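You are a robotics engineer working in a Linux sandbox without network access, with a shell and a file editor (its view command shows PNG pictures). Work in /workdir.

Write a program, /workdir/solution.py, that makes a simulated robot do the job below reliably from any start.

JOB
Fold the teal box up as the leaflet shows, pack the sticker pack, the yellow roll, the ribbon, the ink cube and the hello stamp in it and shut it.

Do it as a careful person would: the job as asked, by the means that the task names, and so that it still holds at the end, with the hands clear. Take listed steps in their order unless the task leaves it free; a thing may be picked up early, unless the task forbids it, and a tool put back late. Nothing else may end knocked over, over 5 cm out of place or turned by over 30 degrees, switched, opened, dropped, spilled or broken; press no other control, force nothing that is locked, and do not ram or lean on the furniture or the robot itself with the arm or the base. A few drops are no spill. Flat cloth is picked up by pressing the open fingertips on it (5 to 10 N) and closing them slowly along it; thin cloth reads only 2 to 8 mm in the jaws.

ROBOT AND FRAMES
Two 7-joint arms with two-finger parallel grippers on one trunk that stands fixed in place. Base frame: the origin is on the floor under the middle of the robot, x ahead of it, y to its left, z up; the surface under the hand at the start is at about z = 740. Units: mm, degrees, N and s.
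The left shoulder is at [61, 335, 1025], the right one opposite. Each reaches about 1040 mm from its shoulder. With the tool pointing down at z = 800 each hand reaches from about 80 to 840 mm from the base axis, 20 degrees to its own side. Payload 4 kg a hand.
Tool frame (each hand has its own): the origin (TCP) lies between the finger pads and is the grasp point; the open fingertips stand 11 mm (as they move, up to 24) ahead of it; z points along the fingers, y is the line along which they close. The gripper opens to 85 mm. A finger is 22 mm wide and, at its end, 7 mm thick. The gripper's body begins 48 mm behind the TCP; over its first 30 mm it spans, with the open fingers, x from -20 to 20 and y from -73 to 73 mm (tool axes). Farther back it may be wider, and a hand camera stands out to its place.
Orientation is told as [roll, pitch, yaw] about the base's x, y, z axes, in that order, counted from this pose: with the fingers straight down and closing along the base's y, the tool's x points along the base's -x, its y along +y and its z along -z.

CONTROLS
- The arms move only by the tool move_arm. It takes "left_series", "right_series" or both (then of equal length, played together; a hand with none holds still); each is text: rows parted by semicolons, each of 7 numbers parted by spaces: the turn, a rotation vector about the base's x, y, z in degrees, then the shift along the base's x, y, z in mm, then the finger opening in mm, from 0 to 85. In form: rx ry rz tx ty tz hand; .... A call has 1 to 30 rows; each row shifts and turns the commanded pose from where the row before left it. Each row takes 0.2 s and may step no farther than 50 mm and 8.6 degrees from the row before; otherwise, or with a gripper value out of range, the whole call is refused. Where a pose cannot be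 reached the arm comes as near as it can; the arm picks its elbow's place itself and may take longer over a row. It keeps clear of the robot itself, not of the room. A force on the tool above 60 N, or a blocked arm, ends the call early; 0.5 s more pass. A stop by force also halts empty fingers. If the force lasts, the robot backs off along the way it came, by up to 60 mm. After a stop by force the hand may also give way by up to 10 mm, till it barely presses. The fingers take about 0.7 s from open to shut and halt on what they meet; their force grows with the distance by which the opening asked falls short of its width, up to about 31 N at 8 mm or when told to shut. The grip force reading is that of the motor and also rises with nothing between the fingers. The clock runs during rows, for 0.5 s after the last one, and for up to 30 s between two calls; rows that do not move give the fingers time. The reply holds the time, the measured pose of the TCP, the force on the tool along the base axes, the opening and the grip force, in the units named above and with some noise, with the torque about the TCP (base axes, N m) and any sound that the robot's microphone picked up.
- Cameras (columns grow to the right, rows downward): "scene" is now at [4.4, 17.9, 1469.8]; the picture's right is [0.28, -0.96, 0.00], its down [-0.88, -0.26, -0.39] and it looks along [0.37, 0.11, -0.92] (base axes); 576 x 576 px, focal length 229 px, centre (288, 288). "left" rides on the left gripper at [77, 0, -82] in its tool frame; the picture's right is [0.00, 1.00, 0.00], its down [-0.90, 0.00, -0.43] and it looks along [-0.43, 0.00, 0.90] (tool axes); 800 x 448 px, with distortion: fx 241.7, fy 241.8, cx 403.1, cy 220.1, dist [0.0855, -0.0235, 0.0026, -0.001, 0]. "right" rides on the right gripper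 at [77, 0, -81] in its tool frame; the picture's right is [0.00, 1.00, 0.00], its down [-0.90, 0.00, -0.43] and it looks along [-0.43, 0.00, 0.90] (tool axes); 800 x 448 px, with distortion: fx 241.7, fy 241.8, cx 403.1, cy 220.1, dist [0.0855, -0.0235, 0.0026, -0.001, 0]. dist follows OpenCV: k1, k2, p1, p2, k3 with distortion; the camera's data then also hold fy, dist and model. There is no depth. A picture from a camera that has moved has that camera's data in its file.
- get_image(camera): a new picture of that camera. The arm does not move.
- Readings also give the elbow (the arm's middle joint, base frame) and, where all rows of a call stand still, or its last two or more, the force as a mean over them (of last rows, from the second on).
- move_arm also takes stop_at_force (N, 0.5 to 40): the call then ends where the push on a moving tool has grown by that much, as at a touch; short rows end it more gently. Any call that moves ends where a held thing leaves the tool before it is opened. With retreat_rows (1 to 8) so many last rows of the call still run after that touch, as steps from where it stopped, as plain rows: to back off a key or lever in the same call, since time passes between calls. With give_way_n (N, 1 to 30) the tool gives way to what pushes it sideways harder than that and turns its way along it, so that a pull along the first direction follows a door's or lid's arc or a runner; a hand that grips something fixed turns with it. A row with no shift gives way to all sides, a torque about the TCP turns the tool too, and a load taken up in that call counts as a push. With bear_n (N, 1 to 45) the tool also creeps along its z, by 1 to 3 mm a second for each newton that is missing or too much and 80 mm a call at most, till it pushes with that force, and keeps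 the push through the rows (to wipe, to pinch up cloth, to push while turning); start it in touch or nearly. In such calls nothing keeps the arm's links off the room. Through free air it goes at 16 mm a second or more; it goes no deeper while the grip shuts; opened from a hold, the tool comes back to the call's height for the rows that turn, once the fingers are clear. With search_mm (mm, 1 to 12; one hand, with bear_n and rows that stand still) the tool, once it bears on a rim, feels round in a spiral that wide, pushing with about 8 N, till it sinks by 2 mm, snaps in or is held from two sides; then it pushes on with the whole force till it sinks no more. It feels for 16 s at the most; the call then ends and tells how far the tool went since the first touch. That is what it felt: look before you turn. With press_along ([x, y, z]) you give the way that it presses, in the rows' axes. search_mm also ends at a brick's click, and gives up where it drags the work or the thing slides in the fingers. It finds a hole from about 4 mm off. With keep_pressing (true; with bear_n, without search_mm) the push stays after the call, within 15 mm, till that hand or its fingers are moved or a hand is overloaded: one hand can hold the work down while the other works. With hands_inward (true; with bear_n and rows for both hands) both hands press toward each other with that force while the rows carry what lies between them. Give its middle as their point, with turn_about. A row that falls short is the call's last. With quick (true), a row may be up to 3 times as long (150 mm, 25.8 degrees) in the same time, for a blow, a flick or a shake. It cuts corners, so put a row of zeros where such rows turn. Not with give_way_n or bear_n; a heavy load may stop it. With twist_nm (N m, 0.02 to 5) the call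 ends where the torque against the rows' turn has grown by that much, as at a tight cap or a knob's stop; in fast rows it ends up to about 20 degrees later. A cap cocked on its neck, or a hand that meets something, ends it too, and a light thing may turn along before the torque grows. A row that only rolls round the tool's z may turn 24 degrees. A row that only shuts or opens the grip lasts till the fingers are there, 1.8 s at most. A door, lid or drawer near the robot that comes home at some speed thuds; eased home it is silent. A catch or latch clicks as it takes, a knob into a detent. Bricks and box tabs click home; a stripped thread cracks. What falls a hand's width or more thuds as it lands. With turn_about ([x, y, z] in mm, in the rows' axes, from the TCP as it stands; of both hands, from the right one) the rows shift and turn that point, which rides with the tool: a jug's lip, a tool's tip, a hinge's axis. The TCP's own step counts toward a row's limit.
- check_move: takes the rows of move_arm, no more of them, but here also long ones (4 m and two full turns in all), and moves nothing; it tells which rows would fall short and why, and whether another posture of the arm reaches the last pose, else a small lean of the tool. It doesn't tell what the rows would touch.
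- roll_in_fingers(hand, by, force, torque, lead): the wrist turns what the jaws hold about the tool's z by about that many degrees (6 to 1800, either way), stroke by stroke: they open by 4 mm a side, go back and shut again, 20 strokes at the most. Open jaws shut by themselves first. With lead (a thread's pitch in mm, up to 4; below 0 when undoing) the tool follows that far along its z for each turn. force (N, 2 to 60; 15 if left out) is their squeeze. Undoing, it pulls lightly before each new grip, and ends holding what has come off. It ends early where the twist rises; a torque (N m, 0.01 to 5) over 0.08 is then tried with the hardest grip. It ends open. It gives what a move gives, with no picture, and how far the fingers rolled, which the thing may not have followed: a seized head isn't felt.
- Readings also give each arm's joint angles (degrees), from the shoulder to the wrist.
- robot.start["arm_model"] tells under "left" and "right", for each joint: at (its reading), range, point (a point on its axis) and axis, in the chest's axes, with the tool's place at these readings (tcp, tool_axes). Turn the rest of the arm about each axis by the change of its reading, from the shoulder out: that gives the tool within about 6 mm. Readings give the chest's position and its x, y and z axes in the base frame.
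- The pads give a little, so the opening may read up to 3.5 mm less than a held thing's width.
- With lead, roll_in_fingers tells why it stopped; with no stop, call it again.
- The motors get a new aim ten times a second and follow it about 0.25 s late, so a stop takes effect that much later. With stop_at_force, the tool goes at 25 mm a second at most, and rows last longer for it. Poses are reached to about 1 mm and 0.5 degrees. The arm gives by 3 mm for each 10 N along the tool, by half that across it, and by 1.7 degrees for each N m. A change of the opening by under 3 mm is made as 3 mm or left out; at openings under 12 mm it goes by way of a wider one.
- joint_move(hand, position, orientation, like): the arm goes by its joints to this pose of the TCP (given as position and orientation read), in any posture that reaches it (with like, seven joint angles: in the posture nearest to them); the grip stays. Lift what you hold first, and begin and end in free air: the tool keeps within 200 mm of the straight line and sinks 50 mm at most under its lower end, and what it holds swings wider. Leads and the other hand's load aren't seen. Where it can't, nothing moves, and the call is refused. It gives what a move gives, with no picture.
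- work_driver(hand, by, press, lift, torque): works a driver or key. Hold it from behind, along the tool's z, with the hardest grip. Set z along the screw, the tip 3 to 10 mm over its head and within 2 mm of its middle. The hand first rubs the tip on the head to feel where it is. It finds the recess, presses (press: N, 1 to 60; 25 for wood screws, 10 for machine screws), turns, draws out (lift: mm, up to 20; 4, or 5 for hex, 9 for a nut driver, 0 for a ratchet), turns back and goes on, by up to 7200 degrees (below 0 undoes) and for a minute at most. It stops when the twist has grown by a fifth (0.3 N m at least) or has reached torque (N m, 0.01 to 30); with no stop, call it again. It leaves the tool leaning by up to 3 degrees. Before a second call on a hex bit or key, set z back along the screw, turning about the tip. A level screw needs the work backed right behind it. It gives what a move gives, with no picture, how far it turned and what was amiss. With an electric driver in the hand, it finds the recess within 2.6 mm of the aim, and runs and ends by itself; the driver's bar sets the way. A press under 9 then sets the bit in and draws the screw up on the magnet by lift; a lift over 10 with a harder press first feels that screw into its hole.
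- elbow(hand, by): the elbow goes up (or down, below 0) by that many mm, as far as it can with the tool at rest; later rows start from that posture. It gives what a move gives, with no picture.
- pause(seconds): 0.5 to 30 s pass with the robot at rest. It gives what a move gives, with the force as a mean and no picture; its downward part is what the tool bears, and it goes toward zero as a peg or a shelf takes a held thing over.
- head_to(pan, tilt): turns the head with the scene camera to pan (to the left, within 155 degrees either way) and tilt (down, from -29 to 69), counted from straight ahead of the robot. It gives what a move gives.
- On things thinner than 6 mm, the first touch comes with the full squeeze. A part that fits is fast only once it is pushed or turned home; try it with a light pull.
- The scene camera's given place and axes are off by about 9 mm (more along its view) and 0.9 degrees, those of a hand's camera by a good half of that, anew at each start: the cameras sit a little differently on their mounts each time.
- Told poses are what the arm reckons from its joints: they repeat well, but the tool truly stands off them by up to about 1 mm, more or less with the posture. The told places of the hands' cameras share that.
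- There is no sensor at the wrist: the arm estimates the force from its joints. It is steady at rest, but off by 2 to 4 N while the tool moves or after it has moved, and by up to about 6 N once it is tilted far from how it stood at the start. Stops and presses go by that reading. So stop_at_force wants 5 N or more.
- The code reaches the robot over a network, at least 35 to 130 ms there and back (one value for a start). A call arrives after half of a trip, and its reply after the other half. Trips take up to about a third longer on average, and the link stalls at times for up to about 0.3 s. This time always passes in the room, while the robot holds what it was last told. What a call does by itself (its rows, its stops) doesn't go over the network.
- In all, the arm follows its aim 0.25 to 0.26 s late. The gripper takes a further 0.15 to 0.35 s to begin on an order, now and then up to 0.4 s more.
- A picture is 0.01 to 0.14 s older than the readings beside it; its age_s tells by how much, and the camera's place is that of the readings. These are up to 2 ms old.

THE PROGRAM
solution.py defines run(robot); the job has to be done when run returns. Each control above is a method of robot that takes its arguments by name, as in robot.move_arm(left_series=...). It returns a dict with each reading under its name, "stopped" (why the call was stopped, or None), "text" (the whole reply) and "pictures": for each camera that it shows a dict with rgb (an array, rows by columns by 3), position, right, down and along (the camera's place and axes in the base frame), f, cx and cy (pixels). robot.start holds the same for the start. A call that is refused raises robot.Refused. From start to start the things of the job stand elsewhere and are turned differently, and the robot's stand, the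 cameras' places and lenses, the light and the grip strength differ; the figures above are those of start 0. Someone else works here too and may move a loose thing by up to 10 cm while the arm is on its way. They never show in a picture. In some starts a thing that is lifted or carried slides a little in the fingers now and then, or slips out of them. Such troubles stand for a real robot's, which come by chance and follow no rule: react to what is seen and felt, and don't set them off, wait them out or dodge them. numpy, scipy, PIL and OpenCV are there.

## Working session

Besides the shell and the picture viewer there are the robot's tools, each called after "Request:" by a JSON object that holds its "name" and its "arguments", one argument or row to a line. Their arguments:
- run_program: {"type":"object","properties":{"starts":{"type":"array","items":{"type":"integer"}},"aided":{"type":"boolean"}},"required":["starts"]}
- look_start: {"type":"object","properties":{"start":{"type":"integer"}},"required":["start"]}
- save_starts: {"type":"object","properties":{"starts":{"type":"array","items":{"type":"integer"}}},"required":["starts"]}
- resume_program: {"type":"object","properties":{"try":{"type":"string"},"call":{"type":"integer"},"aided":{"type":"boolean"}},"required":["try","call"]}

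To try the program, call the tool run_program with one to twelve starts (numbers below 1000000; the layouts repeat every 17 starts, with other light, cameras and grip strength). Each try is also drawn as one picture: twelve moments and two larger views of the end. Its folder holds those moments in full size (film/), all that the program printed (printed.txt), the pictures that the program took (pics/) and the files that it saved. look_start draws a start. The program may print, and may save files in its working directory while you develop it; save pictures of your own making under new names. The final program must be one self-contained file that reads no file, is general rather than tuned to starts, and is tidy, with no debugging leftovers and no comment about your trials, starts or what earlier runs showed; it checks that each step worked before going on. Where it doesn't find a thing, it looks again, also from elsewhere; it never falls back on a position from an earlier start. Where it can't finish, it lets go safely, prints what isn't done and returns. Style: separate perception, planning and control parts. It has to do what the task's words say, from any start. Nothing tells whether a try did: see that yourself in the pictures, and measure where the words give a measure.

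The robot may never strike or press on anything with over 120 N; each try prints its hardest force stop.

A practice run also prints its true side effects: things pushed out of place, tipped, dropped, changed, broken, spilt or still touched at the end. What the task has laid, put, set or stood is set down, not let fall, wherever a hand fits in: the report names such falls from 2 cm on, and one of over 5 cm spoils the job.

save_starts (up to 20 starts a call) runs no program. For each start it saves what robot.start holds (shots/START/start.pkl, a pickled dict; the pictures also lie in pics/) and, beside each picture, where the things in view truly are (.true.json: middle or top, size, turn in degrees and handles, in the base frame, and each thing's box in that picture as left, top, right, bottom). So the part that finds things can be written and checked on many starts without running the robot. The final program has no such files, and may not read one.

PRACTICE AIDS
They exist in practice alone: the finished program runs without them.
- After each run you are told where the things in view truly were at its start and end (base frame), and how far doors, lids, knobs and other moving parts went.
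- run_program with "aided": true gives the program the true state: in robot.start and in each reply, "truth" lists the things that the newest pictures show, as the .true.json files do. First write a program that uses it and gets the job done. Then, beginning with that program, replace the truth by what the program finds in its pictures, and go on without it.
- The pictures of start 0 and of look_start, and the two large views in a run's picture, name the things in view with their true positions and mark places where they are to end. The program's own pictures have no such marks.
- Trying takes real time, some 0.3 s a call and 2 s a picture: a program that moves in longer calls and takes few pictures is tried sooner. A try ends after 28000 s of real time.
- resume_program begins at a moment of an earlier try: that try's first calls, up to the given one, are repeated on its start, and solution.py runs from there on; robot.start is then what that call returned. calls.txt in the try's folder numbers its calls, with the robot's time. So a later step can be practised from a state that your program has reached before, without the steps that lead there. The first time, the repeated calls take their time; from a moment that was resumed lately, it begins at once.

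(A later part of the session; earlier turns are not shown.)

```bash
cd /workdir; cat src/p1_perception.py
```

```text
# ======================================================================================
# Perception
# ======================================================================================

class View:
    """A picture with its camera.  `mount` corrects the told camera: turn, shift, edge bleed."""

    def __init__(self, camera, picture, mount=None):
        self.camera = camera
        self.rgb = np.asarray(picture['rgb'], np.float32)
        self.told_position = vec(*picture['position'])
        axes = np.array([picture['right'], picture['down'], picture['along']], float).T
        self.told_axes = Rotation.from_matrix(axes).as_matrix()
        self.focal = vec(picture['f'], picture.get('fy') or picture['f'])
        self.centre = vec(picture['cx'], picture['cy'])
        dist = picture.get('dist')
        self.dist = np.zeros(5) if dist is None else vec(*dist)
        self.set_mount(np.zeros(7) if mount is None else mount)

    def set_mount(self, mount):
        self.axes = self.told_axes @ rotation(mount[:3])
        self.position = self.told_position + self.told_axes @ mount[3:6]
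        self.bleed = mount[6]

    def project(self, points):
        """Pixels of points; those out of the lens's field land far outside the picture."""
        local = (np.asarray(points, float) - self.position) @ self.axes
        depth = np.maximum(local[..., 2], 1e-3)
        x, y = local[..., 0] / depth, local[..., 1] / depth
        r2 = np.minimum(x * x + y * y, 3.6)
        k1, k2, p1, p2, k3 = self.dist
        radial = 1 + r2 * (k1 + r2 * (k2 + r2 * k3))
        bent = np.stack([x * radial + 2 * p1 * x * y + p2 * (r2 + 2 * x * x),
                         y * radial + 2 * p2 * x * y + p1 * (r2 + 2 * y * y)], -1)
        return np.where(r2[..., None] < 3.6, self.centre + self.focal * bent, -1e4)

    def rays(self, pixels):
        matrix = np.array([[self.focal[0], 0, self.centre[0]], [0, self.focal[1], self.centre[1]], [0, 0, 1]])
        flat = cv2.undistortPoints(np.asarray(pixels, float).reshape(-1, 1, 2), matrix, self.dist)[:, 0]
        return np.c_[flat, np.ones(len(flat))] @ self.axes.T

    def on_plane(self, pixels, z):
        rays = self.rays(pixels)
        return self.position + rays * ((z - self.position[2]) / np.minimum(rays[:, 2], -1e-3))[:, None]

    def shows(self, pixels, margin=2):
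        size = vec(*self.rgb.shape[1::-1])
        return ((pixels >= margin) & (pixels <= size - 1 - margin)).all(-1)

    def colours(self, pixels):
        pixels = np.asarray(pixels, np.float32)
        grid = pixels.reshape(-1, pixels.shape[-2], 2)
        found = cv2.remap(self.rgb, grid[..., 0], grid[..., 1], cv2.INTER_LINEAR)
        return found.reshape(*pixels.shape[:-1], 3)


class Plan:
    """A view redrawn on a level plane, its rows along the base's x and its columns along y."""

    def __init__(self, view, corner, size, z, step):
        self.view, self.corner, self.z, self.step = view, vec(*corner), z, step
        self.x, self.y = np.meshgrid(*(c + np.arange(0.0, s, step) for c, s in zip(corner, size)), indexing='ij')
        self.rgb = view.colours(view.project(np.stack([self.x, self.y, np.full_like(self.x, z)], -1)))

    def place(self, cells):
        """The x and y of OpenCV points (column, row)."""
        return self.corner + self.step * np.asarray(cells, float)[..., ::-1]

    def flatten(self, points):
        """The x and y at which the plan shows these points."""
        eye = self.view.position
        return (eye + (points - eye) * ((self.z - eye[2]) / np.minimum(points[:, 2] - eye[2], -20))[:, None])[:, :2]

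    def shadow_of(self, points):
        """The cells that the convex body with these corners covers."""
        cells = np.round(8 * (self.flatten(points) - self.corner)[:, ::-1] / self.step).astype(np.int32)
        return cv2.fillConvexPoly(np.zeros(self.x.shape, np.uint8), cv2.convexHull(cells), 1, shift=3) > 0

    def disc(self, diameter):
        cells = 2 * int(diameter / self.step / 2) + 1
        return cv2.getStructuringElement(cv2.MORPH_ELLIPSE, (cells, cells))

    def morph(self, mask, operation, diameter):
        return cv2.morphologyEx(mask.astype(np.uint8), operation, self.disc(diameter)) > 0

    def against_table(self, sample):
        """The colours divided by that of the bare table nearby, which fills most of `sample`."""
        table = np.median(self.rgb[sample], 0) + 1
        for blur in (90, 35):
            bare = is_table((self.rgb + 1) / table, 1.3).astype(np.float32)[..., None] * sample[..., None]
            size = (max(8, self.rgb.shape[1] // 4), max(8, self.rgb.shape[0] // 4))
            sums = cv2.resize(np.dstack([(self.rgb + 1) * bare + 1e-3 * table, bare + 1e-3]).astype(np.float32),
                              size, interpolation=cv2.INTER_AREA)
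            sums = cv2.resize(cv2.GaussianBlur(sums, (0, 0), blur / self.step / 4), self.rgb.shape[1::-1])
            table = sums[..., :3] / sums[..., 3:]
        return cv2.GaussianBlur(((self.rgb + 1) / table).astype(np.float32), (0, 0), 0.7)


def is_teal(rgb):
    r, g, b = np.moveaxis(rgb, -1, 0)
    return (g - r > 0.14 * (g + r) + 3) & (b > 0.62 * g) & (b < 1.3 * g)


def is_black(rgb):
    return (rgb.max(-1) < 48) & ~is_teal(rgb)


def is_table(ratio, brightest=1.2):
    """For colours relative to the table's: grey, from its own brightness down to a shadow's."""
    grey = ratio.max(-1) < 1.14 * ratio.min(-1)
    return grey & (ratio.mean(-1) > 0.6) & (ratio.mean(-1) < brightest)


def _outline_samples(step=4.0):
    """Points along each panel's outline: panel, place, outward direction, whether it is cut."""
    rows = []
    for index, (name, panel) in enumerate(PANELS.items()):
        corners = np.array(panel.outline, float)
        for a, b in zip(corners, np.roll(corners, -1, 0)):
            length = np.linalg.norm(b - a)
            along = (b - a) / length
            out = vec(along[1], -along[0])
            for s in np.arange(3, length - 2, step):
                beyond = a + s * along + 0.5 * out
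                cut = not any(cv2.pointPolygonTest(np.float32(p.outline), tuple(beyond), False) >= 0
                              for p in PANELS.values())
                rows.append((index, *(a + s * along), *out, cut))
    rows = np.array(rows)
    flat = np.zeros((len(rows), 1))
    return rows[:, 0].astype(int), np.c_[rows[:, 1:3], flat], np.c_[rows[:, 3:5], flat], rows[:, 5] > 0


EDGE_PANEL, EDGE_PLACE, EDGE_OUT, EDGE_CUT = _outline_samples()


def placed(frames, panels, points):
    """Points of the flat blank at their places on the folded box."""
    return np.einsum('nij,nj->ni', frames[0][panels], points) + frames[1][panels]


def first_hits(frames, eye, points):
    """For the rays from eye through points: the share of the way at which they first meet card."""
    nearest = np.full(len(points), np.inf)
    for panel, turn, shift in zip(PANELS.values(), *frames):
        start, rays = (eye - shift) @ turn, (points - eye) @ turn
        corners = np.array(panel.outline, float)
        sides = np.roll(corners, -1, 0) - corners
        for face in (0, CARD):
            share = (face - start[2]) / np.where(np.abs(rays[:, 2]) < 1e-9, 1e-9, rays[:, 2])
            offset = (start[:2] + rays[:, :2] * share[:, None])[:, None] - corners
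            inside = (sides[:, 0] * offset[..., 1] - sides[:, 1] * offset[..., 0] >= 0).all(1)
            nearest = np.where(inside & (share > 0), np.minimum(nearest, share), nearest)
    return nearest


class Edges(namedtuple('Edges', 'view panels places pixels normals')):
    """Points on the box's edges: their places on the blank and in a view, and their outward way."""

    def only(self, chosen):
        return Edges(self.view, *(part[chosen] for part in self[1:]))


def expected_edges(view, box):
    """The places where the view should show a teal face end at a cut or against the room."""
    frames = box.frames()
    turns = frames[0][EDGE_PANEL]
    sight = view.position - placed(frames, EDGE_PANEL, EDGE_PLACE + vec(0, 0, CARD / 2))
    distance = np.linalg.norm(sight, axis=1)
    sight = np.einsum('nij,ni->nj', turns, sight) / distance[:, None]
    places = EDGE_PLACE + np.outer(sight[:, 2] > 0, vec(0, 0, CARD))
    points = placed(frames, EDGE_PANEL, places)
    pixels = view.project(points)
    along = np.cross(vec(0, 0, 1), EDGE_OUT)
    tangents = view.project(placed(frames, EDGE_PANEL, places + along)) - pixels
    cut_width = CARD * (sight * EDGE_OUT).sum(1) * EDGE_CUT * view.focal[0] / distance
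    across = np.outer(np.sign(sight[:, 2]) * (cut_width > 0), vec(0, 0, -1))
    outward = view.project(placed(frames, EDGE_PANEL, places + EDGE_OUT + across)) - pixels
    normals = tangents[:, ::-1] * vec(1, -1) / np.maximum(np.linalg.norm(tangents, axis=1), 1e-9)[:, None]
    normals *= np.sign((normals * outward).sum(1))[:, None]
    keep = view.shows(pixels, 5) & ((np.abs(sight[:, 2]) > 0.12) | (cut_width > 1.5))
    keep &= (1 - first_hits(frames, view.position, points)) * distance < 2
    index = np.flatnonzero(keep)
    if len(index):
        beside = view.position + view.rays(pixels[index] + 3 * normals[index])
        open_air = np.isinf(first_hits(frames, view.position, beside))
        index = index[open_air | (cut_width[index] > 1.5)]
    return Edges(view, EDGE_PANEL[index], places[index], pixels[index], normals[index])


def seen_edges(edges, reach):
    """The edges moved, by up to `reach` pixels, to where teal does end in the picture."""
    if not len(edges.pixels):
        return edges
    offsets = np.arange(-reach - 7, reach + 7.1, 0.5)
    pixels = edges.pixels[:, None] + offsets[:, None] * edges.normals[:, None]
    rgb = edges.view.colours(pixels)
    level = cv2.GaussianBlur(rgb[..., 1] - rgb[..., 0], (5, 1), 1.0)

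    def shifted(values, by):
        return np.roll(values, -by, 1)

    drop = shifted(level, -2) - shifted(level, 2)
    teal, black = is_teal(rgb), is_black(rgb)
    good = (drop >= shifted(drop, -1)) & (drop > shifted(drop, 1)) & (np.abs(offsets) <= reach)
    good &= shifted(teal, -4) & shifted(teal, -7) & edges.view.shows(pixels, 4)
    good &= np.minimum(shifted(level, 3), shifted(level, 5)) < 0.35 * shifted(level, -5)
    good &= (drop > 0.35 * shifted(level, -5)) & ~(shifted(black, 8) & shifted(black, 13))
    best = np.where(good, np.abs(offsets), np.inf).argmin(1)
    rows = np.flatnonzero(good.any(1))
    before, peak, after = (drop[rows, best[rows] + k] for k in (-1, 0, 1))
    offset = offsets[best[rows]] + 0.25 * (after - before) / np.maximum(2 * peak - before - after, 1e-6)
    return Edges(edges.view, edges.panels[rows], edges.places[rows],
                 edges.pixels[rows] + offset[:, None] * edges.normals[rows], edges.normals[rows])


def edge_misses(found, box):
    frames = box.frames()
    return np.concatenate([((e.view.project(placed(frames, e.panels, e.places)) - e.pixels) * e.normals).sum(1)
                           + e.view.bleed for e in found])


def robust_step(misses, values, start, spreads, scale):
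    """One Gauss-Newton step on misses(values), held near `start` by the spreads."""
    now = misses(values)
    slopes = np.array([(misses(values + 0.02 * unit) - now) / 0.02 for unit in np.eye(len(values))]).T
    weights = 1 / (1 + (now / scale) ** 2) ** 2 / (2 * scale) ** 2
    normal = slopes.T @ (slopes * weights[:, None]) + np.diag(spreads ** -2.0)
    return values - np.linalg.solve(normal, slopes.T @ (weights * now) + (values - start) / spreads ** 2)


def fit_edges(views, build, spreads, reaches, unsure=()):
    """The values, about zero, for which the box build(values) best matches the views' edges.

    The edges of the panels named in `unsure` are left out.
    """
    values = start = np.zeros(len(spreads))
    sure = np.array([name not in unsure for name in PANELS])
    for reach in reaches:
        box, found = build(values), []
        for view in views:
            edges = expected_edges(view, box)
            found.append(seen_edges(edges.only(sure[edges.panels]), reach))
        for _ in range(2):
            values = robust_step(lambda v: edge_misses(found, build(v)), values, start,
                                 vec(*spreads), max(0.6, reach / 3))
    return values


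def calibrate(views, box):
    """The place of the flat blank and the mounts of the views' cameras, fitted together."""
    cameras = sorted({view.camera for view in views})

    def mounts(values):
        return {camera: values[3 + 7 * i:10 + 7 * i] for i, camera in enumerate(cameras)}

    def build(values):
        for view in views:
            view.set_mount(mounts(values)[view.camera])
        return box.moved(*(vec(*box[:3]) + values[:3]))

    spreads = [20, 20, 4]
    for camera in cameras:
        spreads += [0.8, 0.8, 0.8, 6, 6, 9, 0.2] if camera == 'scene' else [0.6, 0.6, 0.6, 4, 4, 6, 0.3]
    values = fit_edges(views, build, spreads, (36, 26, 18, 12, 8, 5, 3, 2, 2))
    return build(values), mounts(values)


def edge_counts(views, box, reach=2):
    """How many of the box's edge points the views show in place, and how many they should."""
    found = expected = 0
    for view in views:
        edges = expected_edges(view, box)
        if len(edges.pixels):
            edges = edges.only(~is_black(view.colours(edges.pixels - 2 * edges.normals)))
            found += len(seen_edges(edges, reach).pixels)
            expected += len(edges.pixels)
    return found, expected


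def agreement(views, box):
    found, expected = edge_counts(views, box)
    return found / (expected + 15)


def refine_box(views, box, reaches, unsure=()):
    names = [name for name, angle in box.angles.items() if abs(angle) > 2 and name not in unsure]

    def build(values):
        angles = {name: box.angle(name) + change for name, change in zip(names, values[3:])}
        return box.moved(*(vec(*box[:3]) + values[:3])).folded(angles)

    return build(fit_edges(views, build, [4, 4, 1.5] + [3] * len(names), reaches, unsure))


def measure_box(views, box, choices=()):
    """The box as the views show it; `choices` lists angles that the last step may have left."""
    unsure = set()
    for name, panel in PANELS.items():
        if panel.parent in unsure or any(name in angles for angles in choices):
            unsure.add(name)
    if box.on_lid and 'back' in unsure:
        unsure = set(PANELS) - {'lid', 'flap', 'far wing', 'near wing'}

    def support(candidate, reach=2):
        found, expected = edge_counts(views, candidate, reach)
        return found - 0.35 * expected

    box = refine_box(views, box, (12, 7, 4), unsure)
    candidates = sorted([box.folded(angles) for angles in choices] or [box], key=lambda b: -support(b, 3))
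    return max([refine_box(views, candidate, (5, 3, 2)) for candidate in candidates[:4]], key=support)


def panel_corners(box):
    """The corners of each panel, in the base frame."""
    return [np.c_[panel.outline, np.full(len(panel.outline), CARD)] @ turn.T + shift
            for panel, turn, shift in zip(PANELS.values(), *box.frames())]


def box_shadow(plan, box):
    return np.any([plan.shadow_of(corners) for corners in panel_corners(box)], 0)


def search_box(view, box, yaws):
    """The box, folded as it is, where its shape best covers the teal in the view, or None."""
    plan = Plan(view, (-200, -1200), (1400, 2100), TABLE_TOP + CARD, 5)
    teal = is_teal(plan.rgb).astype(np.float32)
    best, found = 0.5, None
    for yaw in yaws:
        stencil = Plan(view, (box.x - 380, box.y - 380), (760, 760), plan.z, plan.step)
        inside = box_shadow(stencil, box.moved(box.x, box.y, yaw))
        weights = (2.0 * inside - stencil.morph(inside, cv2.MORPH_DILATE, 50)) / inside.sum()
        _, score, _, cell = cv2.minMaxLoc(cv2.matchTemplate(teal, weights.astype(np.float32), cv2.TM_CCORR))
        if score > best:
            best, found = score, box.moved(*(plan.place(cell) + 380), yaw)
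    return found


Table = namedtuple('Table', 'near right leaflets')
LEAFLET_WIDTH, LEAFLET_HEIGHT, LEAFLET_SLOPE = 420, 265, 0.36


def find_table(view, box):
    """The table's near edge (x), its right end (y) and the foot lines of the leaflets on it."""
    plan = Plan(view, (60, -1000), (900, 1700), TABLE_TOP, 2.5)
    card = plan.morph(box_shadow(plan, box), cv2.MORPH_DILATE, 10)
    ratio = plan.against_table((np.abs(plan.x - box.x - 30) < 120) & ~card)
    bare = plan.morph(is_table(ratio, 1.3) & (ratio.mean(-1) > 0.7), cv2.MORPH_OPEN, 10)

    def end_of(places, start, known, axis):
        share = (bare & known).sum(axis) / np.maximum(known.sum(axis), 1)
        gone = places[(places < start) & (share < 0.4)]
        return gone.max() + plan.step / 2 if len(gone) else places[0]

    near = end_of(plan.x[:, 0], box.x, ~card & (np.abs(plan.y - box.y - 100) < 400), 1)
    right = end_of(plan.y[0], box.y - 290, ~card & (np.abs(plan.x - near - 180) < 160), 0)
    return Table(near, right, find_leaflets(plan, (plan.x > near + 150) & (plan.y > right + 20), ratio))


def find_leaflets(plan, region, ratio):
    """Long straight lines behind which the grey table turns to pale card."""
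    def behind(values, by):
        return np.roll(values, -round(by / plan.step), 0)

    light = cv2.GaussianBlur(np.log(plan.rgb.mean(-1) + 1), (0, 0), 1.0)
    rise = behind(light, 2.5) - behind(light, -2.5)
    step = region & (rise >= behind(rise, 2.5)) & (rise > behind(rise, -2.5)) & (rise > 0.04)
    step &= np.maximum(behind(light, 5), behind(light, 15)) > np.maximum(behind(light, -12), behind(light, -22)) + 0.07
    step &= behind(ratio.max(-1) < 1.2 * ratio.min(-1), -15) & behind(ratio.max(-1) < 1.5 * ratio.min(-1), 5)
    points = np.c_[plan.x[step], plan.y[step]]
    feet = []
    while len(points):
        best = points[:0]
        for slant in np.arange(-25, 25.1, 0.5):
            depth = points @ vec(cosd(slant), sind(slant))
            counts, bins = np.histogram(depth, np.arange(0, 1300, 2.0))
            counts = np.convolve(counts, np.ones(3), 'same')
            line = points[np.abs(depth - bins[counts.argmax()] - 1) < 4]
            line = line[line[:, 1].argsort()]
            ends = np.searchsorted(line[:, 1], line[:, 1] + LEAFLET_WIDTH + 10)
            first = (ends - np.arange(len(line))).argmax()
            best = max(best, line[first:ends[first]], key=len)
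        if len(best) * plan.step < 110:
            break
        slope = np.polyfit(best[:, 1], best[:, 0], 1)
        feet.append([vec(np.polyval(slope, y), y) for y in best[[0, -1], 1]])
        hidden = (points[:, 0] > np.polyval(slope, points[:, 1]) - 10) \
            & (np.abs(points[:, 1] - best[[0, -1], 1].mean()) < np.ptp(best[:, 1]) / 2 + 30)
        points = points[~hidden]
    return feet


Kind = namedtuple('Kind', 'length width height round vivid')
KINDS = {
    'ribbon': Kind(42, 42, 18, True, True),
    'ink cube': Kind(33, 33, 19, False, True),
    'yellow roll': Kind(47, 47, 22, True, True),
    'sticker pack': Kind(70, 50, 16, False, False),
    'hello stamp': Kind(50, 30, 20, False, False),
}
TRAY_MOUTH = [(u, v, 46) for u in (-81, 81) for v in (-75, 72)]
TRAY_SHADE = 1.5


class Thing(namedtuple('Thing', 'name x y z yaw')):
    """One of the things to pack; z is the height of its underside, yaw that of its length."""

    @property
    def kind(self):
        return KINDS[self.name]

    def outline(self):
        if self.kind.round:
            turns = np.linspace(0, 2 * np.pi, 32, endpoint=False)
            unit = np.c_[np.cos(turns), np.sin(turns)]
        else:
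            unit = np.array([(1, 1), (-1, 1), (-1, -1), (1, -1)])
        return unit * vec(*self.kind[:2]) / 2 @ about_z(self.yaw)[:2, :2].T + vec(self.x, self.y)

    def corners(self):
        return np.array([(*p, self.z + h) for p in self.outline() for h in (0, self.kind.height)])


def colour_masks(ratio):
    """For each thing, the cells that have its colour."""
    r, g, b = np.moveaxis(ratio, -1, 0)
    lit = ratio.max(-1) > 0.3
    return {
        'ribbon': lit & (g > 1.3 * r) & (b < 0.72 * g),
        'ink cube': lit & (b > 1.2 * g) & (r > 0.98 * g) & (b > 1.08 * r),
        'yellow roll': lit & (b < 0.55 * g) & (g > 0.72 * r) & (g < 1.2 * r),
        'sticker pack': (r > 1.05) & (r > 0.96 * g) & (r < 1.5 * g) & (b > 0.92 * g),
        'hello stamp': lit & (b > 0.42 * g) & (b < 0.9 * g) & (r > 0.98 * g) & (r < 1.6 * g),
    }


def leaflet_corners(foot):
    back = vec(LEAFLET_SLOPE * LEAFLET_HEIGHT, 0, LEAFLET_HEIGHT)
    return np.array([vec(*end, TABLE_TOP) + offset for end in foot for offset in (0, back, vec(200, 0, 0))])


def patches(plan, mask, least, most):
    """The connected parts of a mask, filled to their hulls, with an area in the range (mm2)."""
    for contour in cv2.findContours(mask.astype(np.uint8), cv2.RETR_EXTERNAL, cv2.CHAIN_APPROX_NONE)[0]:
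        hull = cv2.convexHull(contour)
        if least < cv2.contourArea(hull) * plan.step ** 2 < most:
            yield cv2.fillConvexPoly(np.zeros(mask.shape, np.uint8), hull, 1) > 0


def find_things(view, table, box, around=None):
    """The things to pack that the view shows, on the whole table or in a square `around` a place."""
    if around is None:
        plan = Plan(view, (table.near, table.right), (650, 1400), TABLE_TOP + 18, 2.5)
    else:
        plan = Plan(view, vec(*around) - 190, (380, 380), TABLE_TOP + 18, 2.5 if view.camera == 'scene' else 1.25)
    top = (plan.x > table.near + 4) & (plan.y > table.right + 6) & (plan.rgb.max(-1) > 0)
    for foot in table.leaflets:
        top &= ~plan.morph(plan.shadow_of(leaflet_corners(foot)), cv2.MORPH_DILATE, 16)
    card = is_teal(plan.rgb)
    sample = top & ~card & ~is_black(plan.rgb) & (plan.x < table.near + 420)
    if sample.mean() < 0.02:
        return {}
    ratio = plan.against_table(sample)
    if box.angle('front') > 80:
        ratio[plan.shadow_of(box.to_base(TRAY_MOUTH))] *= TRAY_SHADE
    colours = colour_masks(ratio)
    grey = (ratio.max(-1) < 1.14 * ratio.min(-1)) & (ratio.mean(-1) < 1.2) & (plan.rgb.min(-1) < 243)
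    cool = (ratio[..., 0] < np.minimum(0.93 * ratio[..., 1], 1.3)) & (ratio[..., 2] > 0.8 * ratio[..., 1])
    dark = top & ~card & (ratio.max(-1) < 0.5) & (view.camera == 'scene')
    matter = top & (~grey & ~cool & ~is_black(plan.rgb) & (ratio.max(-1) > 0.3) | colours['ribbon'])
    things = {}
    for name, kind in KINDS.items():
        area, found = kind.length * kind.width, []
        seeds = plan.morph(matter & colours[name] if kind.vivid else matter, cv2.MORPH_CLOSE, 2 * plan.step)
        seeds = plan.morph(seeds, cv2.MORPH_OPEN, 2 * plan.step)
        for patch in patches(plan, seeds, 0.35 * area, 2.6 * area):
            if colours[name][patch].mean() < 0.1:
                continue
            body = patch | matter & plan.morph(patch, cv2.MORPH_DILATE, 4 * plan.step * kind.vivid)
            middle = vec(plan.x[patch].mean(), plan.y[patch].mean(), TABLE_TOP)
            in_tray = np.abs(box.from_base(middle)).max() < 85
            cost, thing = fit_silhouette(plan, Thing(name, *middle + vec(0, 0, CARD * in_tray), 0), body)
            crowding = dark[plan.morph(patch, cv2.MORPH_DILATE, 40) & ~patch].mean()
            if cost < 1.2 + 0.6 * plan.step + 1.2 * in_tray:
                found.append((cost + 20 * crowding, thing))
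        if found and min(found)[0] < 6:
            things[name] = min(found)[1]
            matter &= ~plan.morph(plan.shadow_of(things[name].corners()), cv2.MORPH_DILATE, 4 * plan.step)
    return things


def fit_silhouette(plan, guess, mask):
    """The misfit and the thing, placed so that its outline in the plan best matches the mask's.

    The mask may hold the thing's top alone, where its sides lie in deep shade.
    """
    ways = np.array([(cosd(a), sind(a)) for a in range(0, 360, 6)])
    seen = (np.c_[plan.x[mask], plan.y[mask]] @ ways.T).max(0) + plan.step / 2
    slopes = np.c_[ways, np.ones(len(ways))]
    fits = []
    for yaw, top_only in itertools.product([0] if guess.kind.round else np.arange(-90, 90, 1.5), (0, 1)):
        misses = seen - (plan.flatten(guess._replace(yaw=yaw).corners()[top_only::1 + top_only]) @ ways.T).max(0)
        weights = np.ones(len(ways))
        for _ in range(4):
            shift = np.linalg.lstsq(slopes * weights[:, None], misses * weights, rcond=None)[0]
            left = np.abs(misses - slopes @ shift)
            weights = 1 / np.sqrt(1 + (left / plan.step) ** 2)
        cost = np.minimum(left, 4 * plan.step).mean() + 0.6 * max(0, abs(shift[2]) - plan.step) + 0.4 * top_only
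        fits.append((cost, guess._replace(x=guess.x + shift[0], y=guess.y + shift[1], yaw=yaw)))
    return min(fits)


def find_clutter(view, box, table, things):
    """Whatever else is on the table, as points with a guess of its height."""
    plan = Plan(view, (table.near + 12, table.right + 12), (410, 1300), TABLE_TOP, 5)
    known = [leaflet_corners(foot) for foot in table.leaflets] + [thing.corners() for thing in things]
    card = is_teal(plan.rgb) & plan.morph(box_shadow(plan, box), cv2.MORPH_DILATE, 60)
    known = np.any([card, box_shadow(plan, box)] + [plan.shadow_of(corners) for corners in known], 0)
    free = ~plan.morph(known, cv2.MORPH_DILATE, 20)
    clutter = plan.morph(free & ~is_table(plan.against_table(free), 1.5), cv2.MORPH_OPEN, 10)
    points = [np.zeros((0, 3))]
    for patch in patches(plan, clutter, 300, 25000):
        height = 32 if patch.sum() * plan.step ** 2 < 2500 else 130
        points.append(np.c_[plan.x[patch], plan.y[patch], np.full(patch.sum(), TABLE_TOP + height)][::3])
    return np.vstack(points)
```

```bash
cd /workdir; cat src/p2_planning.py
```

```text
# ======================================================================================
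# Planning
# ======================================================================================
# A pose holds the TCP, the attitude (yaw, lean toward +u, lean toward +v) and the opening, in
# the box frame.  A part that is None stays as it is.

Pose = namedtuple('Pose', 'position attitude width', defaults=(None, None, None))
STILL = Pose()
POINTING_DOWN = np.diag([-1.0, 1.0, -1.0])
SHOULDERS = {LEFT: vec(61, 335, 1025), RIGHT: vec(61, -335, 1025)}
SIGNS = {LEFT: 1, RIGHT: -1}
WRIST_BEHIND_TCP = 310


def tool_axes(attitude):
    yaw, lean_u, lean_v = attitude
    return rotation((-lean_v, lean_u, 0)) @ about_z(yaw) @ POINTING_DOWN


def attitude_of(axes, about_yaw):
    """The attitude of these tool axes, with the yaw within half a turn of `about_yaw`."""
    up = -axes[:, 2]
    leans = math.degrees(math.acos(np.clip(up[2], -1, 1))) * up[:2] / max(np.linalg.norm(up[:2]), 1e-9)
    roll = tool_axes((0, *leans)).T @ axes
    return vec(about_yaw + wrap(-math.degrees(math.atan2(roll[1, 0], roll[0, 0])) - about_yaw), *leans)


def turned(attitude, angle):
    return vec(attitude[0] + angle, *(about_z(angle)[:2, :2] @ attitude[1:]))


def arm_to(hand, position, attitude):
    """The distance and the bearing from the shoulder to the wrist for a pose in the base frame."""
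    arm = position - WRIST_BEHIND_TCP * tool_axes(attitude)[:, 2] - SHOULDERS[hand]
    return np.linalg.norm(arm), math.degrees(math.atan2(arm[1], arm[0]))


def within_reach(hand, box, pose):
    attitude = turned(vec(*pose.attitude), box.yaw)
    distance, bearing = arm_to(hand, box.to_base(pose.position), attitude)
    return 258 < distance < 712 and 30 < SIGNS[hand] * (attitude[0] - bearing) < 310


def tip_ahead(width):
    """How far the fingertips stand ahead of the TCP; they swing on 57.5 mm links."""
    return math.sqrt(57.5 ** 2 - (width / 2 - 5.5) ** 2) - 33


def finger_points(width):
    tip = tip_ahead(width)
    pads = [(x, s * (width / 2 + 7), tip - up) for x in (-11, 11) for s in (-1, 1) for up in range(0, 38, 2)]
    backs = [(x, s * (width / 2 + 13.5), tip - up) for x in (-7.5, 7.5) for s in (-1, 1) for up in range(6, 38, 2)]
    return np.array(pads + backs)


def tips_at(point, attitude, width=0):
    """The middle of the fingertips over a point and their lowest corner at its height."""
    axes = tool_axes(attitude)
    position = vec(*point) - axes[:, 2] * tip_ahead(width)
    position[2] = point[2] - (finger_points(width) @ axes[2]).min()
    return Pose(position, attitude, width)


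def pad_at(point, attitude, facing, width):
    """The lower edge of the pad that faces a direction at a point."""
    axes = tool_axes(attitude)
    edge = vec(0, -np.sign(axes[:, 1] @ facing) * width / 2, tip_ahead(width))
    return Pose(vec(*point) - axes @ edge, attitude, width)


def above(pose, z):
    return pose._replace(position=vec(*pose.position[:2], z))


def nudged(pose, *shift):
    return pose._replace(position=pose.position + vec(*shift))


# ---- folding -------------------------------------------------------------------------

class FlatFold:
    """A panel that lies flat and is raised by its free edge with one pad of an open hand.

    The pad butts against the edge and prises it up by friction until the crease gives.  Then it
    sweeps the panel well past its place, since the card springs back.  All along the hand leans
    `away` from the hand that holds the card down, toed in so that the pad's low corner leads.
    """

    def __init__(self, name, hand, hinge, out, length, yaw, away, leans, sweep, least, slide=0):
        self.name, self.hand, self.length, self.yaw, self.leans = name, hand, length, yaw, leans
        self.hinge, self.out, self.away = vec(*hinge, 0), vec(*out, 0), vec(*away, 0)
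        self.sweep, self.least, self.slide = sweep, least, slide

    def at(self, distance, z, lean=12, progress=0):
        aside = np.interp(progress, (0, 1), self.leans)
        yaw = self.yaw - 3 * (1 - progress) * np.cross(self.away, self.out)[2]
        point = self.hinge + distance * self.out + progress * self.slide * self.away + vec(0, 0, z + 11 * sind(aside))
        return pad_at(point, (yaw, *(lean * self.out + aside * self.away)[:2]), -self.out, 60)

    def ready(self):
        return self.at(self.length + 7, 12, 6)

    def pushing(self, depth):
        return self.at(self.length - depth, -2, 6)

    def prising(self, depth):
        """Up to 40 degrees with the push kept on, then back out."""
        lead = 1.5 - 2.5 * self.out[0]

        def pose(angle, depth, lead):
            radius = self.length - depth
            return self.at(radius * cosd(angle) - lead * sind(angle),
                           0.6 + radius * sind(angle) + lead * cosd(angle), 6)

        up = [pose(angle, depth, lead) for angle in range(0, 41, 4)]
        down = [pose(30, depth - 4, lead - 2), pose(22, depth - 5, lead / 2 - 2),
                pose(16, depth - 6, lead / 2 - 3), pose(16, -4, 0)]
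        return up + [STILL] * 2, down

    def lifting(self):
        rise = [self.at(self.length * cosd(a) - 8, max(2.8, self.length * sind(a) - 7))
                for a in (15, 20, 25, 32, 40, 50, 60)]
        return [self.at(self.length + 5, 2.5), self.at(self.length - 8, 2.5)] + rise

    def on_arc(self, angle):
        radius = self.length - 8
        return self.at(radius * cosd(angle) + 2 * sind(angle), 1.5 + radius * sind(angle) - 2 * cosd(angle),
                       progress=np.clip((angle - 60) / 50, 0, 1))

    def sweeping(self, top):
        return [self.on_arc(angle) for angle in (*range(70, top, 8), top)]

    def leaving(self, top):
        rest = 0.5 * top
        out = self.at(self.length * cosd(rest - 25) + 6, self.length - 6, progress=1)
        watch = nudged(above(out, 125), *(-self.out * 90 * abs(self.out[0])))
        return [self.on_arc(angle) for angle in range(top - 12, int(rest) + 10, -12)] + [out, above(out, 100), watch]

    def choices(self):
        """Where it may come to rest; a side's ears are bent outward on the way."""
        ears = [name for name, panel in PANELS.items() if panel.parent == self.name]
        return [{self.name: angle, **dict.fromkeys(ears, bend)} for angle in range(0, 113, 4)
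                for bend in ((-14, -25, -36) if ears and angle > 60 else (0,))]


class EarFold:
    """An ear of a standing side, swept round into the tray with the shut fingers."""

    def __init__(self, side, end, hand, attitude, sweep, least):
        self.name, self.hand, self.attitude, self.sweep, self.least = f'{side} {end} ear', hand, attitude, sweep, least
        self.side, self.su, self.sv = f'{side} side', (1 if side == 'far' else -1), (1 if end == 'front' else -1)
        self.hinge = vec(88.5 * self.su, PANELS[self.name].point[1], 0)
        self.radius = 40 if end == 'front' else 35

    def at(self, angle, gap=0):
        along = vec(-self.su * sind(angle), self.sv * cosd(angle), 0)
        normal = vec(-self.su * cosd(angle), -self.sv * sind(angle), 0)
        pose = tips_at(self.hinge + self.radius * along + vec(0, 0, 22), self.attitude)
        points = pose.position + finger_points(0) @ tool_axes(self.attitude).T
        return nudged(pose, *(-normal * (((points[points[:, 2] < 45] - self.hinge) @ normal).max() + CARD / 2 + gap)))

    def ready(self):
        return self.at(-34, 7)

    def sweeping(self, top):
        return [self.at(angle) for angle in (*range(-20, top, 15), top)]

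    def leaving(self, top):
        out = self.at(72, 4)
        return [self.at(angle) for angle in range(top - 15, 75, -15)] + [out, above(out, 100)]

    def choices(self, box):
        """Where it may come to rest; its side may sag under the sweep."""
        return [{self.name: angle, self.side: box.angle(self.side) - sag}
                for angle in range(-44, 121, 4) for sag in ((0, 5, 10) if angle > 60 else (0,))]


PARKING = {LEFT: vec(380, 560, TABLE_TOP + 260), RIGHT: vec(380, -560, TABLE_TOP + 260)}
Hold = namedtuple('Hold', 'hand pose')
HOLD_FRONT = Hold(LEFT, tips_at((0, 45, 4), (0, 0, 33)))
HOLD_BACK = Hold(RIGHT, tips_at((0, -45, 4), (-180, 0, -33)))
HOLD_BACK_WALL = Hold(RIGHT, tips_at((0, -106, 4), (-180, 0, -33)))
HOLD_LID = Hold(LEFT, tips_at((-4, -168, 4), (180, -8, 30)))

SIDES = {
    'far': (FlatFold('far side', RIGHT, (86, 0), (1, 0), 45, -270, (0, -1), (8, 16), 172, 76, 30), HOLD_FRONT),
    'near': (FlatFold('near side', LEFT, (-86, 2), (-1, 0), 45, 90, (0, 1), (8, 18), 172, 76, 30), HOLD_BACK),
}
EARS = (
    (EarFold('far', 'back', RIGHT, (-270, 0, -15), 168, 85), HOLD_FRONT),
    (EarFold('near', 'back', RIGHT, (-270, 15, -15), 168, 85), HOLD_FRONT),
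    (EarFold('far', 'front', LEFT, (0, 0, 20), 155, 78), HOLD_BACK),
    (EarFold('near', 'front', LEFT, (0, 0, 15), 155, 78), HOLD_BACK),
)
LID_FOLDS = (
    FlatFold('near wing', RIGHT, (-81, -214), (-1, 0), 38, -270, (0, -1), (12, 18), 172, 92),
    FlatFold('far wing', RIGHT, (81, -214), (1, 0), 38, -270, (0, -1), (12, 18), 172, 92),
    FlatFold('flap', RIGHT, (38, -277), (0, -1), 39, -180, (1, 0), (0, 12), 102, 45),
)

FRONT_EDGE = FlatFold('inner', LEFT, (0, 126.5), (0, 1), 48.5, 0, (1, 0), (0, 0), None, None)
FRONT_LOCKED = {'front': 89.5, 'rim': 81.5, 'inner': 97.5}


def outer_pad(v, z, lean, width, u=0):
    """The left hand astride the front wall, placed by the pad that is outside the tray."""
    return pad_at((u, v, z), (0, 0, lean), (0, -1, 0), width)


def curling_path():
    """Pushes the free edge of the front wall up and over, so that its creases give."""
    up = ((181, 2.5), (168, 2.5), (165, 12), (159, 24), (148, 39), (135, 51))
    over = ((118, 56), (102, 57), (86, 55), (72, 51), (62, 46), (58, 41))
    back = ((69, 56), (86, 62), (102, 65), (119, 64), (140, 60), (146, 62))
    return [[outer_pad(v, z, 12, 60) for v, z in part] for part in (up, over, back)]


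def rolling_path():
    """Stands the front wall up and tucks the inner wall down, till both lie between the pads."""
    start = ((170, 33, 40, 40),)
    over = ((128, 23, 40, 40), (112, 25, 40, 40), (97, 30, 40, 40), (81, 32, 40, 40), (81, 33, 20, 37), (82, 33, 0, 35))
    down = ((83, 26, 0, 30), (83, 20, 0, 24), (83, 14, 0, 20), (83, 8, 0, 16), (83, 8, 0, 9))
    return [[outer_pad(*pose, u=-42) for pose in part] for part in (start, over, down)]


def rocking_path(*leans):
    """Leans the hand that pinches the doubled wall, which shears the inner wall up or down."""
    return [outer_pad(83, 13, lean, 9, u=-42)._replace(width=0) for lean in leans]


def front_choices():
    cracked = itertools.product((0, 8), (0, 8, 16), (0, 8, 16))
    curled = itertools.product(range(22, 58, 7), (8, 25, 42, 55), (10, 30, 50, 72))
    return [dict(zip(FRONT_LOCKED, angles)) for angles in (*cracked, *curled)] + [FRONT_LOCKED]


def tray_lifter(angle, push):
    """The shut fingertips against the front wall, with the tray tipped up by an angle."""
    normal, up = vec(0, cosd(angle), sind(angle)), vec(0, -sind(angle), cosd(angle))
    point, attitude = vec(0, -81, CARD / 2) + (163.5 - push) * normal + 22 * up, (90, 0, 35 - angle / 9)
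    axes = tool_axes(attitude)
    position = point - axes[:, 2] * tip_ahead(0)
    return Pose(position - normal * ((position + finger_points(0) @ axes.T - point) @ normal).min(), attitude, 0)


def on_rim(angle, down=0):
    """The shut fingertips on top of the front wall, with the tray tipped up by an angle."""
    lean = 25 - angle / 4
    v, z = vec(-81, CARD / 2) + 160 * vec(cosd(angle), sind(angle)) + 46.5 * vec(-sind(angle), cosd(angle))
    return tips_at((0, v - 11 * cosd(lean) * (1 - angle / 60), z - down), (260, 0, lean))


def lid_point(back, lid, distance, out):
    """A point on the lid's middle line, `out` above its middle plane."""
    along, normal = vec(0, -cosd(back + lid), sind(back + lid)), vec(0, -sind(back + lid), -cosd(back + lid))
    return vec(0, -81 - 45 * cosd(back), CARD / 2 + 45 * sind(back)) + distance * along + out * normal


def lid_pusher(back, lid, distance, lean, gap=0):
    """The wide open hand with the back of its front fingertip on the lid."""
    attitude, tip = (-180, 0, -lean), tip_ahead(85)
    axes, normal = tool_axes(attitude), vec(0, -sind(back + lid), -cosd(back + lid))
    finger = np.array([(0, -42.5, tip), (0, -49.5, tip), (0, -56, tip - 6)]) @ axes.T
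    position = lid_point(back, lid, distance, CARD / 2 + gap) - finger[1]
    return Pose(position - normal * ((finger - finger[1]) @ normal).min(), attitude, 85)


def braced_pusher(lid, gap=0):
    """The front fingertip on the lid while the rear pad keeps the back wall upright."""
    pose = lid_pusher(90, lid, 85, 98 - lid, gap)
    rear = pose.position + tool_axes(pose.attitude) @ vec(0, 42.5, tip_ahead(85))
    return lid_pusher(90, lid, 85 + (-82.8 - rear[1]) / sind(lid), 98 - lid, gap)


def lid_path(back, lid):
    """From beside the open lid to half shut."""
    start = lid_pusher(back - 2, lid - 2, 140, 38, gap=14) if lid < 20 else lid_pusher(back - 2, lid - 2, 100, 40, gap=20)
    rising = [lid_pusher(b, lid, np.interp(b, (74, 85, 90), (142, 130, 115)) if lid < 20 else 100, 39)
              for b in (*range(int(back), 88, 6), 90)]
    closing = [lid_pusher(90, a, max(88, 115 - 1.2 * a), 40) for a in range(int(lid) + 5, 50, 5)]
    return start, rising + closing + [braced_pusher(52)]


def flap_pusher(lid, flap):
    """The shut fingertips against the flap's outside, but no lower than the top of the box."""
    slope = lid + flap
    point = lid_point(90, lid, 151, 0) + vec(0, 29 * sind(slope) - CARD / 2 * cosd(slope), 29 * cosd(slope) + CARD / 2 * sind(slope))
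    return tips_at((0, point[1] + 11.5, max(52, point[2])), (260, 0, 2))


def lid_choices():
    ajar = [{'back': back, 'lid': lid, 'flap': 62} for back in range(38, 91, 7) for lid in range(0, 85, 7)]
    return ajar + [{'back': 88, 'lid': lid, 'flap': 86} for lid in range(76, 98, 3)]


# ---- where to work -------------------------------------------------------------------

def foot_near(table, y0, y1):
    """The least x of a leaflet's foot between two values of y."""
    points = [point for foot in table.leaflets for point in np.linspace(*foot, 30) if y0 <= point[1] <= y1]
    return min([point[0] for point in points], default=np.inf)


def first_side(box, table):
    """The side with more room at its edge, from the leaflet behind or the table's edge in front."""
    far, near = box.to_base([(131, 0, 0), (-131, 0, 0)])
    far_room = foot_near(table, far[1] - 130, far[1] + 60) - far[0] - 42
    return 'far' if far_room > min(20, near[0] - table.near - 22) else 'near'


def work_place(box, table, things, front_room):
    """A place within both arms' reach that leaves `front_room` (u, v pairs) free of the things."""
    x = min(max(425, table.near + 152), foot_near(table, -570, -90) - 180)
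    y = -240 - 0.4 * max(0, 425 - x)
    for thing in things:
        for point in thing.outline():
            y = min([y] + [point[1] - v for u, v in front_room if abs(point[0] - x) < u + 8])
    return box.moved(x, max(y, table.right + 341), 0)


ROOM_TO_FOLD = ((20, 208), (90, 188), (150, 150))
ROOM_TO_TIP = ((20, 125), (95, 100))


def sliding_path(box, goal, grip, obstacles):
    """Places through which the box is slid by its point `grip` with the least rubbing on things."""
    outline = box.from_base(np.vstack(panel_corners(box)))
    outline = np.vstack([np.linspace(a, b, 8) for a, b in zip(outline, np.roll(outline, -1, 0))])

    def clearance_along(path):
        gaps = []
        for a, b in zip([box] + path, path):
            for share in np.linspace(0.1, 1, 10):
                yaw = a.yaw + share * (b.yaw - a.yaw)
                held = (1 - share) * a.to_base(grip) + share * b.to_base(grip)
                points = (outline - grip) @ about_z(yaw).T + held
                gaps.append(np.linalg.norm(points[:, None, :2] - obstacles[:, :2], axis=2).min(initial=15))
        return sum(gaps) / len(gaps) + min(gaps)

    backed_off = [[box.moved(*box.to_base((0, -back, 0))[:2], box.yaw), goal] for back in (25, 50)]
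    return max([[goal]] + backed_off, key=lambda path: clearance_along(path) - 0.5 * len(path))


# ---- packing -------------------------------------------------------------------------

Slot = namedtuple('Slot', 'u v yaw')
SLOTS = {
    'sticker pack': Slot(-30.5, 25, 0),
    'yellow roll': Slot(43.5, 33, 135),
    'ribbon': Slot(47, -33.5, 0),
    'ink cube': Slot(-51, -38.5, 0),
    'hello stamp': Slot(-4, -40, 0),
}
FLOOR = (-73, 73), (-70, 66)
Transfer = namedtuple('Transfer', 'hand grasp place')


def in_slot(name, slot, box):
    return Thing(name, *box.to_base((slot.u, slot.v, CARD)), box.yaw + slot.yaw)


def is_packed(thing, box):
    """Whether the thing lies on the floor of the tray, clear of where the wings and the flap go."""
    points = box.from_base(thing.corners())
    return all(low <= points[:, k].min() and points[:, k].max() <= high for k, (low, high) in enumerate(FLOOR))


def free_slots(name, box, others):
    """The thing's own slot if it is free, then the other free places on the floor, nearest first."""
    own = SLOTS[name]
    grid = [Slot(u, v, yaw) for u in range(-54, 55, 6) for v in range(-54, 55, 6) for yaw in (0, 90)]
    taken = np.vstack([np.zeros((0, 3)), *map(thing_points, others)])
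    for slot in [own] + sorted(grid, key=lambda s: math.hypot(s.u - own.u, s.v - own.v)):
        thing = in_slot(name, slot, box)
        gaps = np.linalg.norm(thing_points(thing)[:, None, :2] - taken[:, :2], axis=2)
        if is_packed(thing, box) and gaps.min(initial=np.inf) > 2.5 + 2.5 * (slot is not own):
            yield slot


def thing_points(thing):
    """Points on a thing's top, close along its outline."""
    outline, middle = thing.outline(), vec(thing.x, thing.y)
    outline = np.vstack([np.linspace(a, b, math.ceil(math.dist(a, b) / 3), endpoint=False)
                         for a, b in zip(outline, np.roll(outline, -1, 0))])
    points = np.vstack([outline] + [middle + share * (outline[::3] - middle) for share in (0.75, 0.5, 0.2)])
    return np.c_[points, np.full(len(points), thing.z + thing.kind.height)]


def leaflet_points(table):
    points = [vec(*point, TABLE_TOP) + vec(LEAFLET_SLOPE * height + behind, 0, height)
              for foot in table.leaflets for point in np.linspace(*foot, 36)
              for height in np.linspace(10, LEAFLET_HEIGHT, 9) for behind in (-6, 40 * (height > 250))]
    return np.array(points).reshape(-1, 3)


def box_points(box):
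    points = np.vstack([placed(box.frames(), EDGE_PANEL, EDGE_PLACE + vec(0, 0, face)) for face in (0, CARD)])
    return points[points[:, 2] > TABLE_TOP + 25]


def gripper_points(width):
    """The outline of the hand, level by level, in its tool frame."""
    def block(x0, x1, y0, y1, up):
        corners = np.array([(x0, y0), (x1, y0), (x1, y1), (x0, y1)])
        sides = [np.linspace(a, b, 2 + int(np.abs(b - a).max() / (4 if up < 10 else 12)))
                 for a, b in zip(corners, np.roll(corners, -1, 0))]
        return [(x, y, tip_ahead(width) - up) for x, y in np.vstack(sides)]

    half, knuckle, points = width / 2, 63 + 15 * width / 85, []
    for s in (1, -1):
        points += block(-11, 11, s * half, s * (half + 7), 0) + block(-8, 8, s * half, s * (half + 13.5), 6)
        points += block(-14, 14, s * half, s * (half + 21), 42) + block(-19, 19, s * half, s * knuckle, 52)
    points += block(-42, 42, -30, 30, 90) + block(-57, 105, -22, 22, 95) + block(-47, 90, -55, 55, 155)
    return np.array(points)


def clearance(pose, obstacles, most=30):
    """The least level distance from the hand, coming down to a pose, to anything that high."""
    points = pose.position + gripper_points(pose.width) @ tool_axes(pose.attitude).T
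    near = obstacles[np.linalg.norm(obstacles[:, :2] - pose.position[:2], axis=1) < 170]
    gaps = np.linalg.norm(points[:, None, :2] - near[:, :2], axis=2)
    return gaps[points[:, None, 2] < near[:, 2] + 3].min(initial=most)


def overflight(start, end, obstacles):
    """Poses along the line from start to end, raised where the hand would not clear the obstacles."""
    count = 1 + int(max(math.dist(start.position, end.position) / 40, math.dist(start.attitude, end.attitude) / 20))
    poses = [Pose(p, a, end.width) for p, a in zip(np.linspace(start.position, end.position, count + 1),
                                                   np.linspace(start.attitude, end.attitude, count + 1))]
    hand, needs = gripper_points(60)[::3], []
    for pose in poses:
        points = pose.position + hand @ tool_axes(pose.attitude).T
        over = np.linalg.norm(points[:, None, :2] - obstacles[:, :2], axis=2) < 22
        needs.append(pose.position[2] + (obstacles[:, 2] + 22 - points[:, None, 2])[over].max(initial=-500))
    ridge = np.minimum(np.maximum.accumulate(needs), np.maximum.accumulate(needs[::-1])[::-1])
    path = [above(pose, max(pose.position[2], z)) for pose, z in zip(poses, ridge)]
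    return path if any(ridge > [pose.position[2] for pose in poses]) else []


def grip_pose(thing, box, yaw, lean, play):
    """The hand round a thing's upper part, leaning about its closing line, with `play` at each pad."""
    point = box.from_base((thing.x, thing.y, thing.z + max(8, thing.kind.height - 12) - 11 * sind(abs(lean))))
    return tips_at(point, turned(vec(0, lean, 0), yaw), thing.kind.width)._replace(width=thing.kind.width + 2 * play)


def plan_transfer(thing, slot, box, obstacles):
    """The hand and the poses with which a thing is best taken and set in its slot, or None."""
    obstacles = box.from_base(obstacles)
    target, kind = in_slot(thing.name, slot, box), thing.kind
    period = 15 if kind.round else 90 if kind.length == kind.width else 180
    options = []
    for hand, lean, end in itertools.product(HANDS, (0, 10, -10, 20, -20), slot.yaw + np.arange(-360, 361, 180)):
        place = grip_pose(target, box, end, lean, 3.5)
        room = clearance(place, obstacles, 4.5) if within_reach(hand, box, above(place, 90)) else 0
        if room < 2.5:
            continue
        for yaw, play in itertools.product(wrap(thing.yaw - box.yaw, period) + np.arange(-360, 361, period), (11, 5)):
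            cost = abs(yaw - end) / 90 + abs(lean) / 4 + 6 * (hand == RIGHT) - play / 2 - 3 * room
            options.append((cost, Transfer(hand, grip_pose(thing, box, yaw, lean, play), place)))
    best, found = np.inf, None
    for cost, transfer in sorted(options, key=lambda option: option[0]):
        if cost - 18 > best:
            break
        if all(within_reach(transfer.hand, box, pose) for pose in (transfer.grasp, above(transfer.grasp, 130))):
            room = clearance(transfer.grasp, obstacles, 18)
            if room > 2.5 and cost - room < best:
                best, found = cost - room, transfer
    return found


def way_out(pose, box, table):
    """The pose drawn back toward the robot till the hand can turn freely of the leaflets."""
    point = box.to_base(pose.position)
    point[0] = min(point[0], foot_near(table, point[1] - 260, point[1] + 130) - 115)
    return pose._replace(position=box.from_base(point))


def carrying_path(transfer, box, table):
    """Low over the table, then just over the wall."""
    grasp, place = transfer.grasp._replace(width=None), transfer.place._replace(width=None)
    high = nudged(place, 0, 0, 52)
    path = [nudged(grasp, 0, 0, 36)]
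    path.append(way_out(path[0], box, table))
    shares = np.linspace(0, 1, 30)[:, None]
    line = path[1].position * (1 - shares) + above(high, path[1].position[2]).position * shares
    clear = np.flatnonzero(line[:, 1] > 170)
    if len(clear):
        share = shares[clear[-1]]
        path.append(Pose(line[clear[-1]], grasp.attitude * (1 - share) + place.attitude * share))
    if min(pose.position[1] for pose in path) < 150:
        path = [above(pose, high.position[2]) for pose in path]
    return path + [above(path[-1], high.position[2]), high]
```

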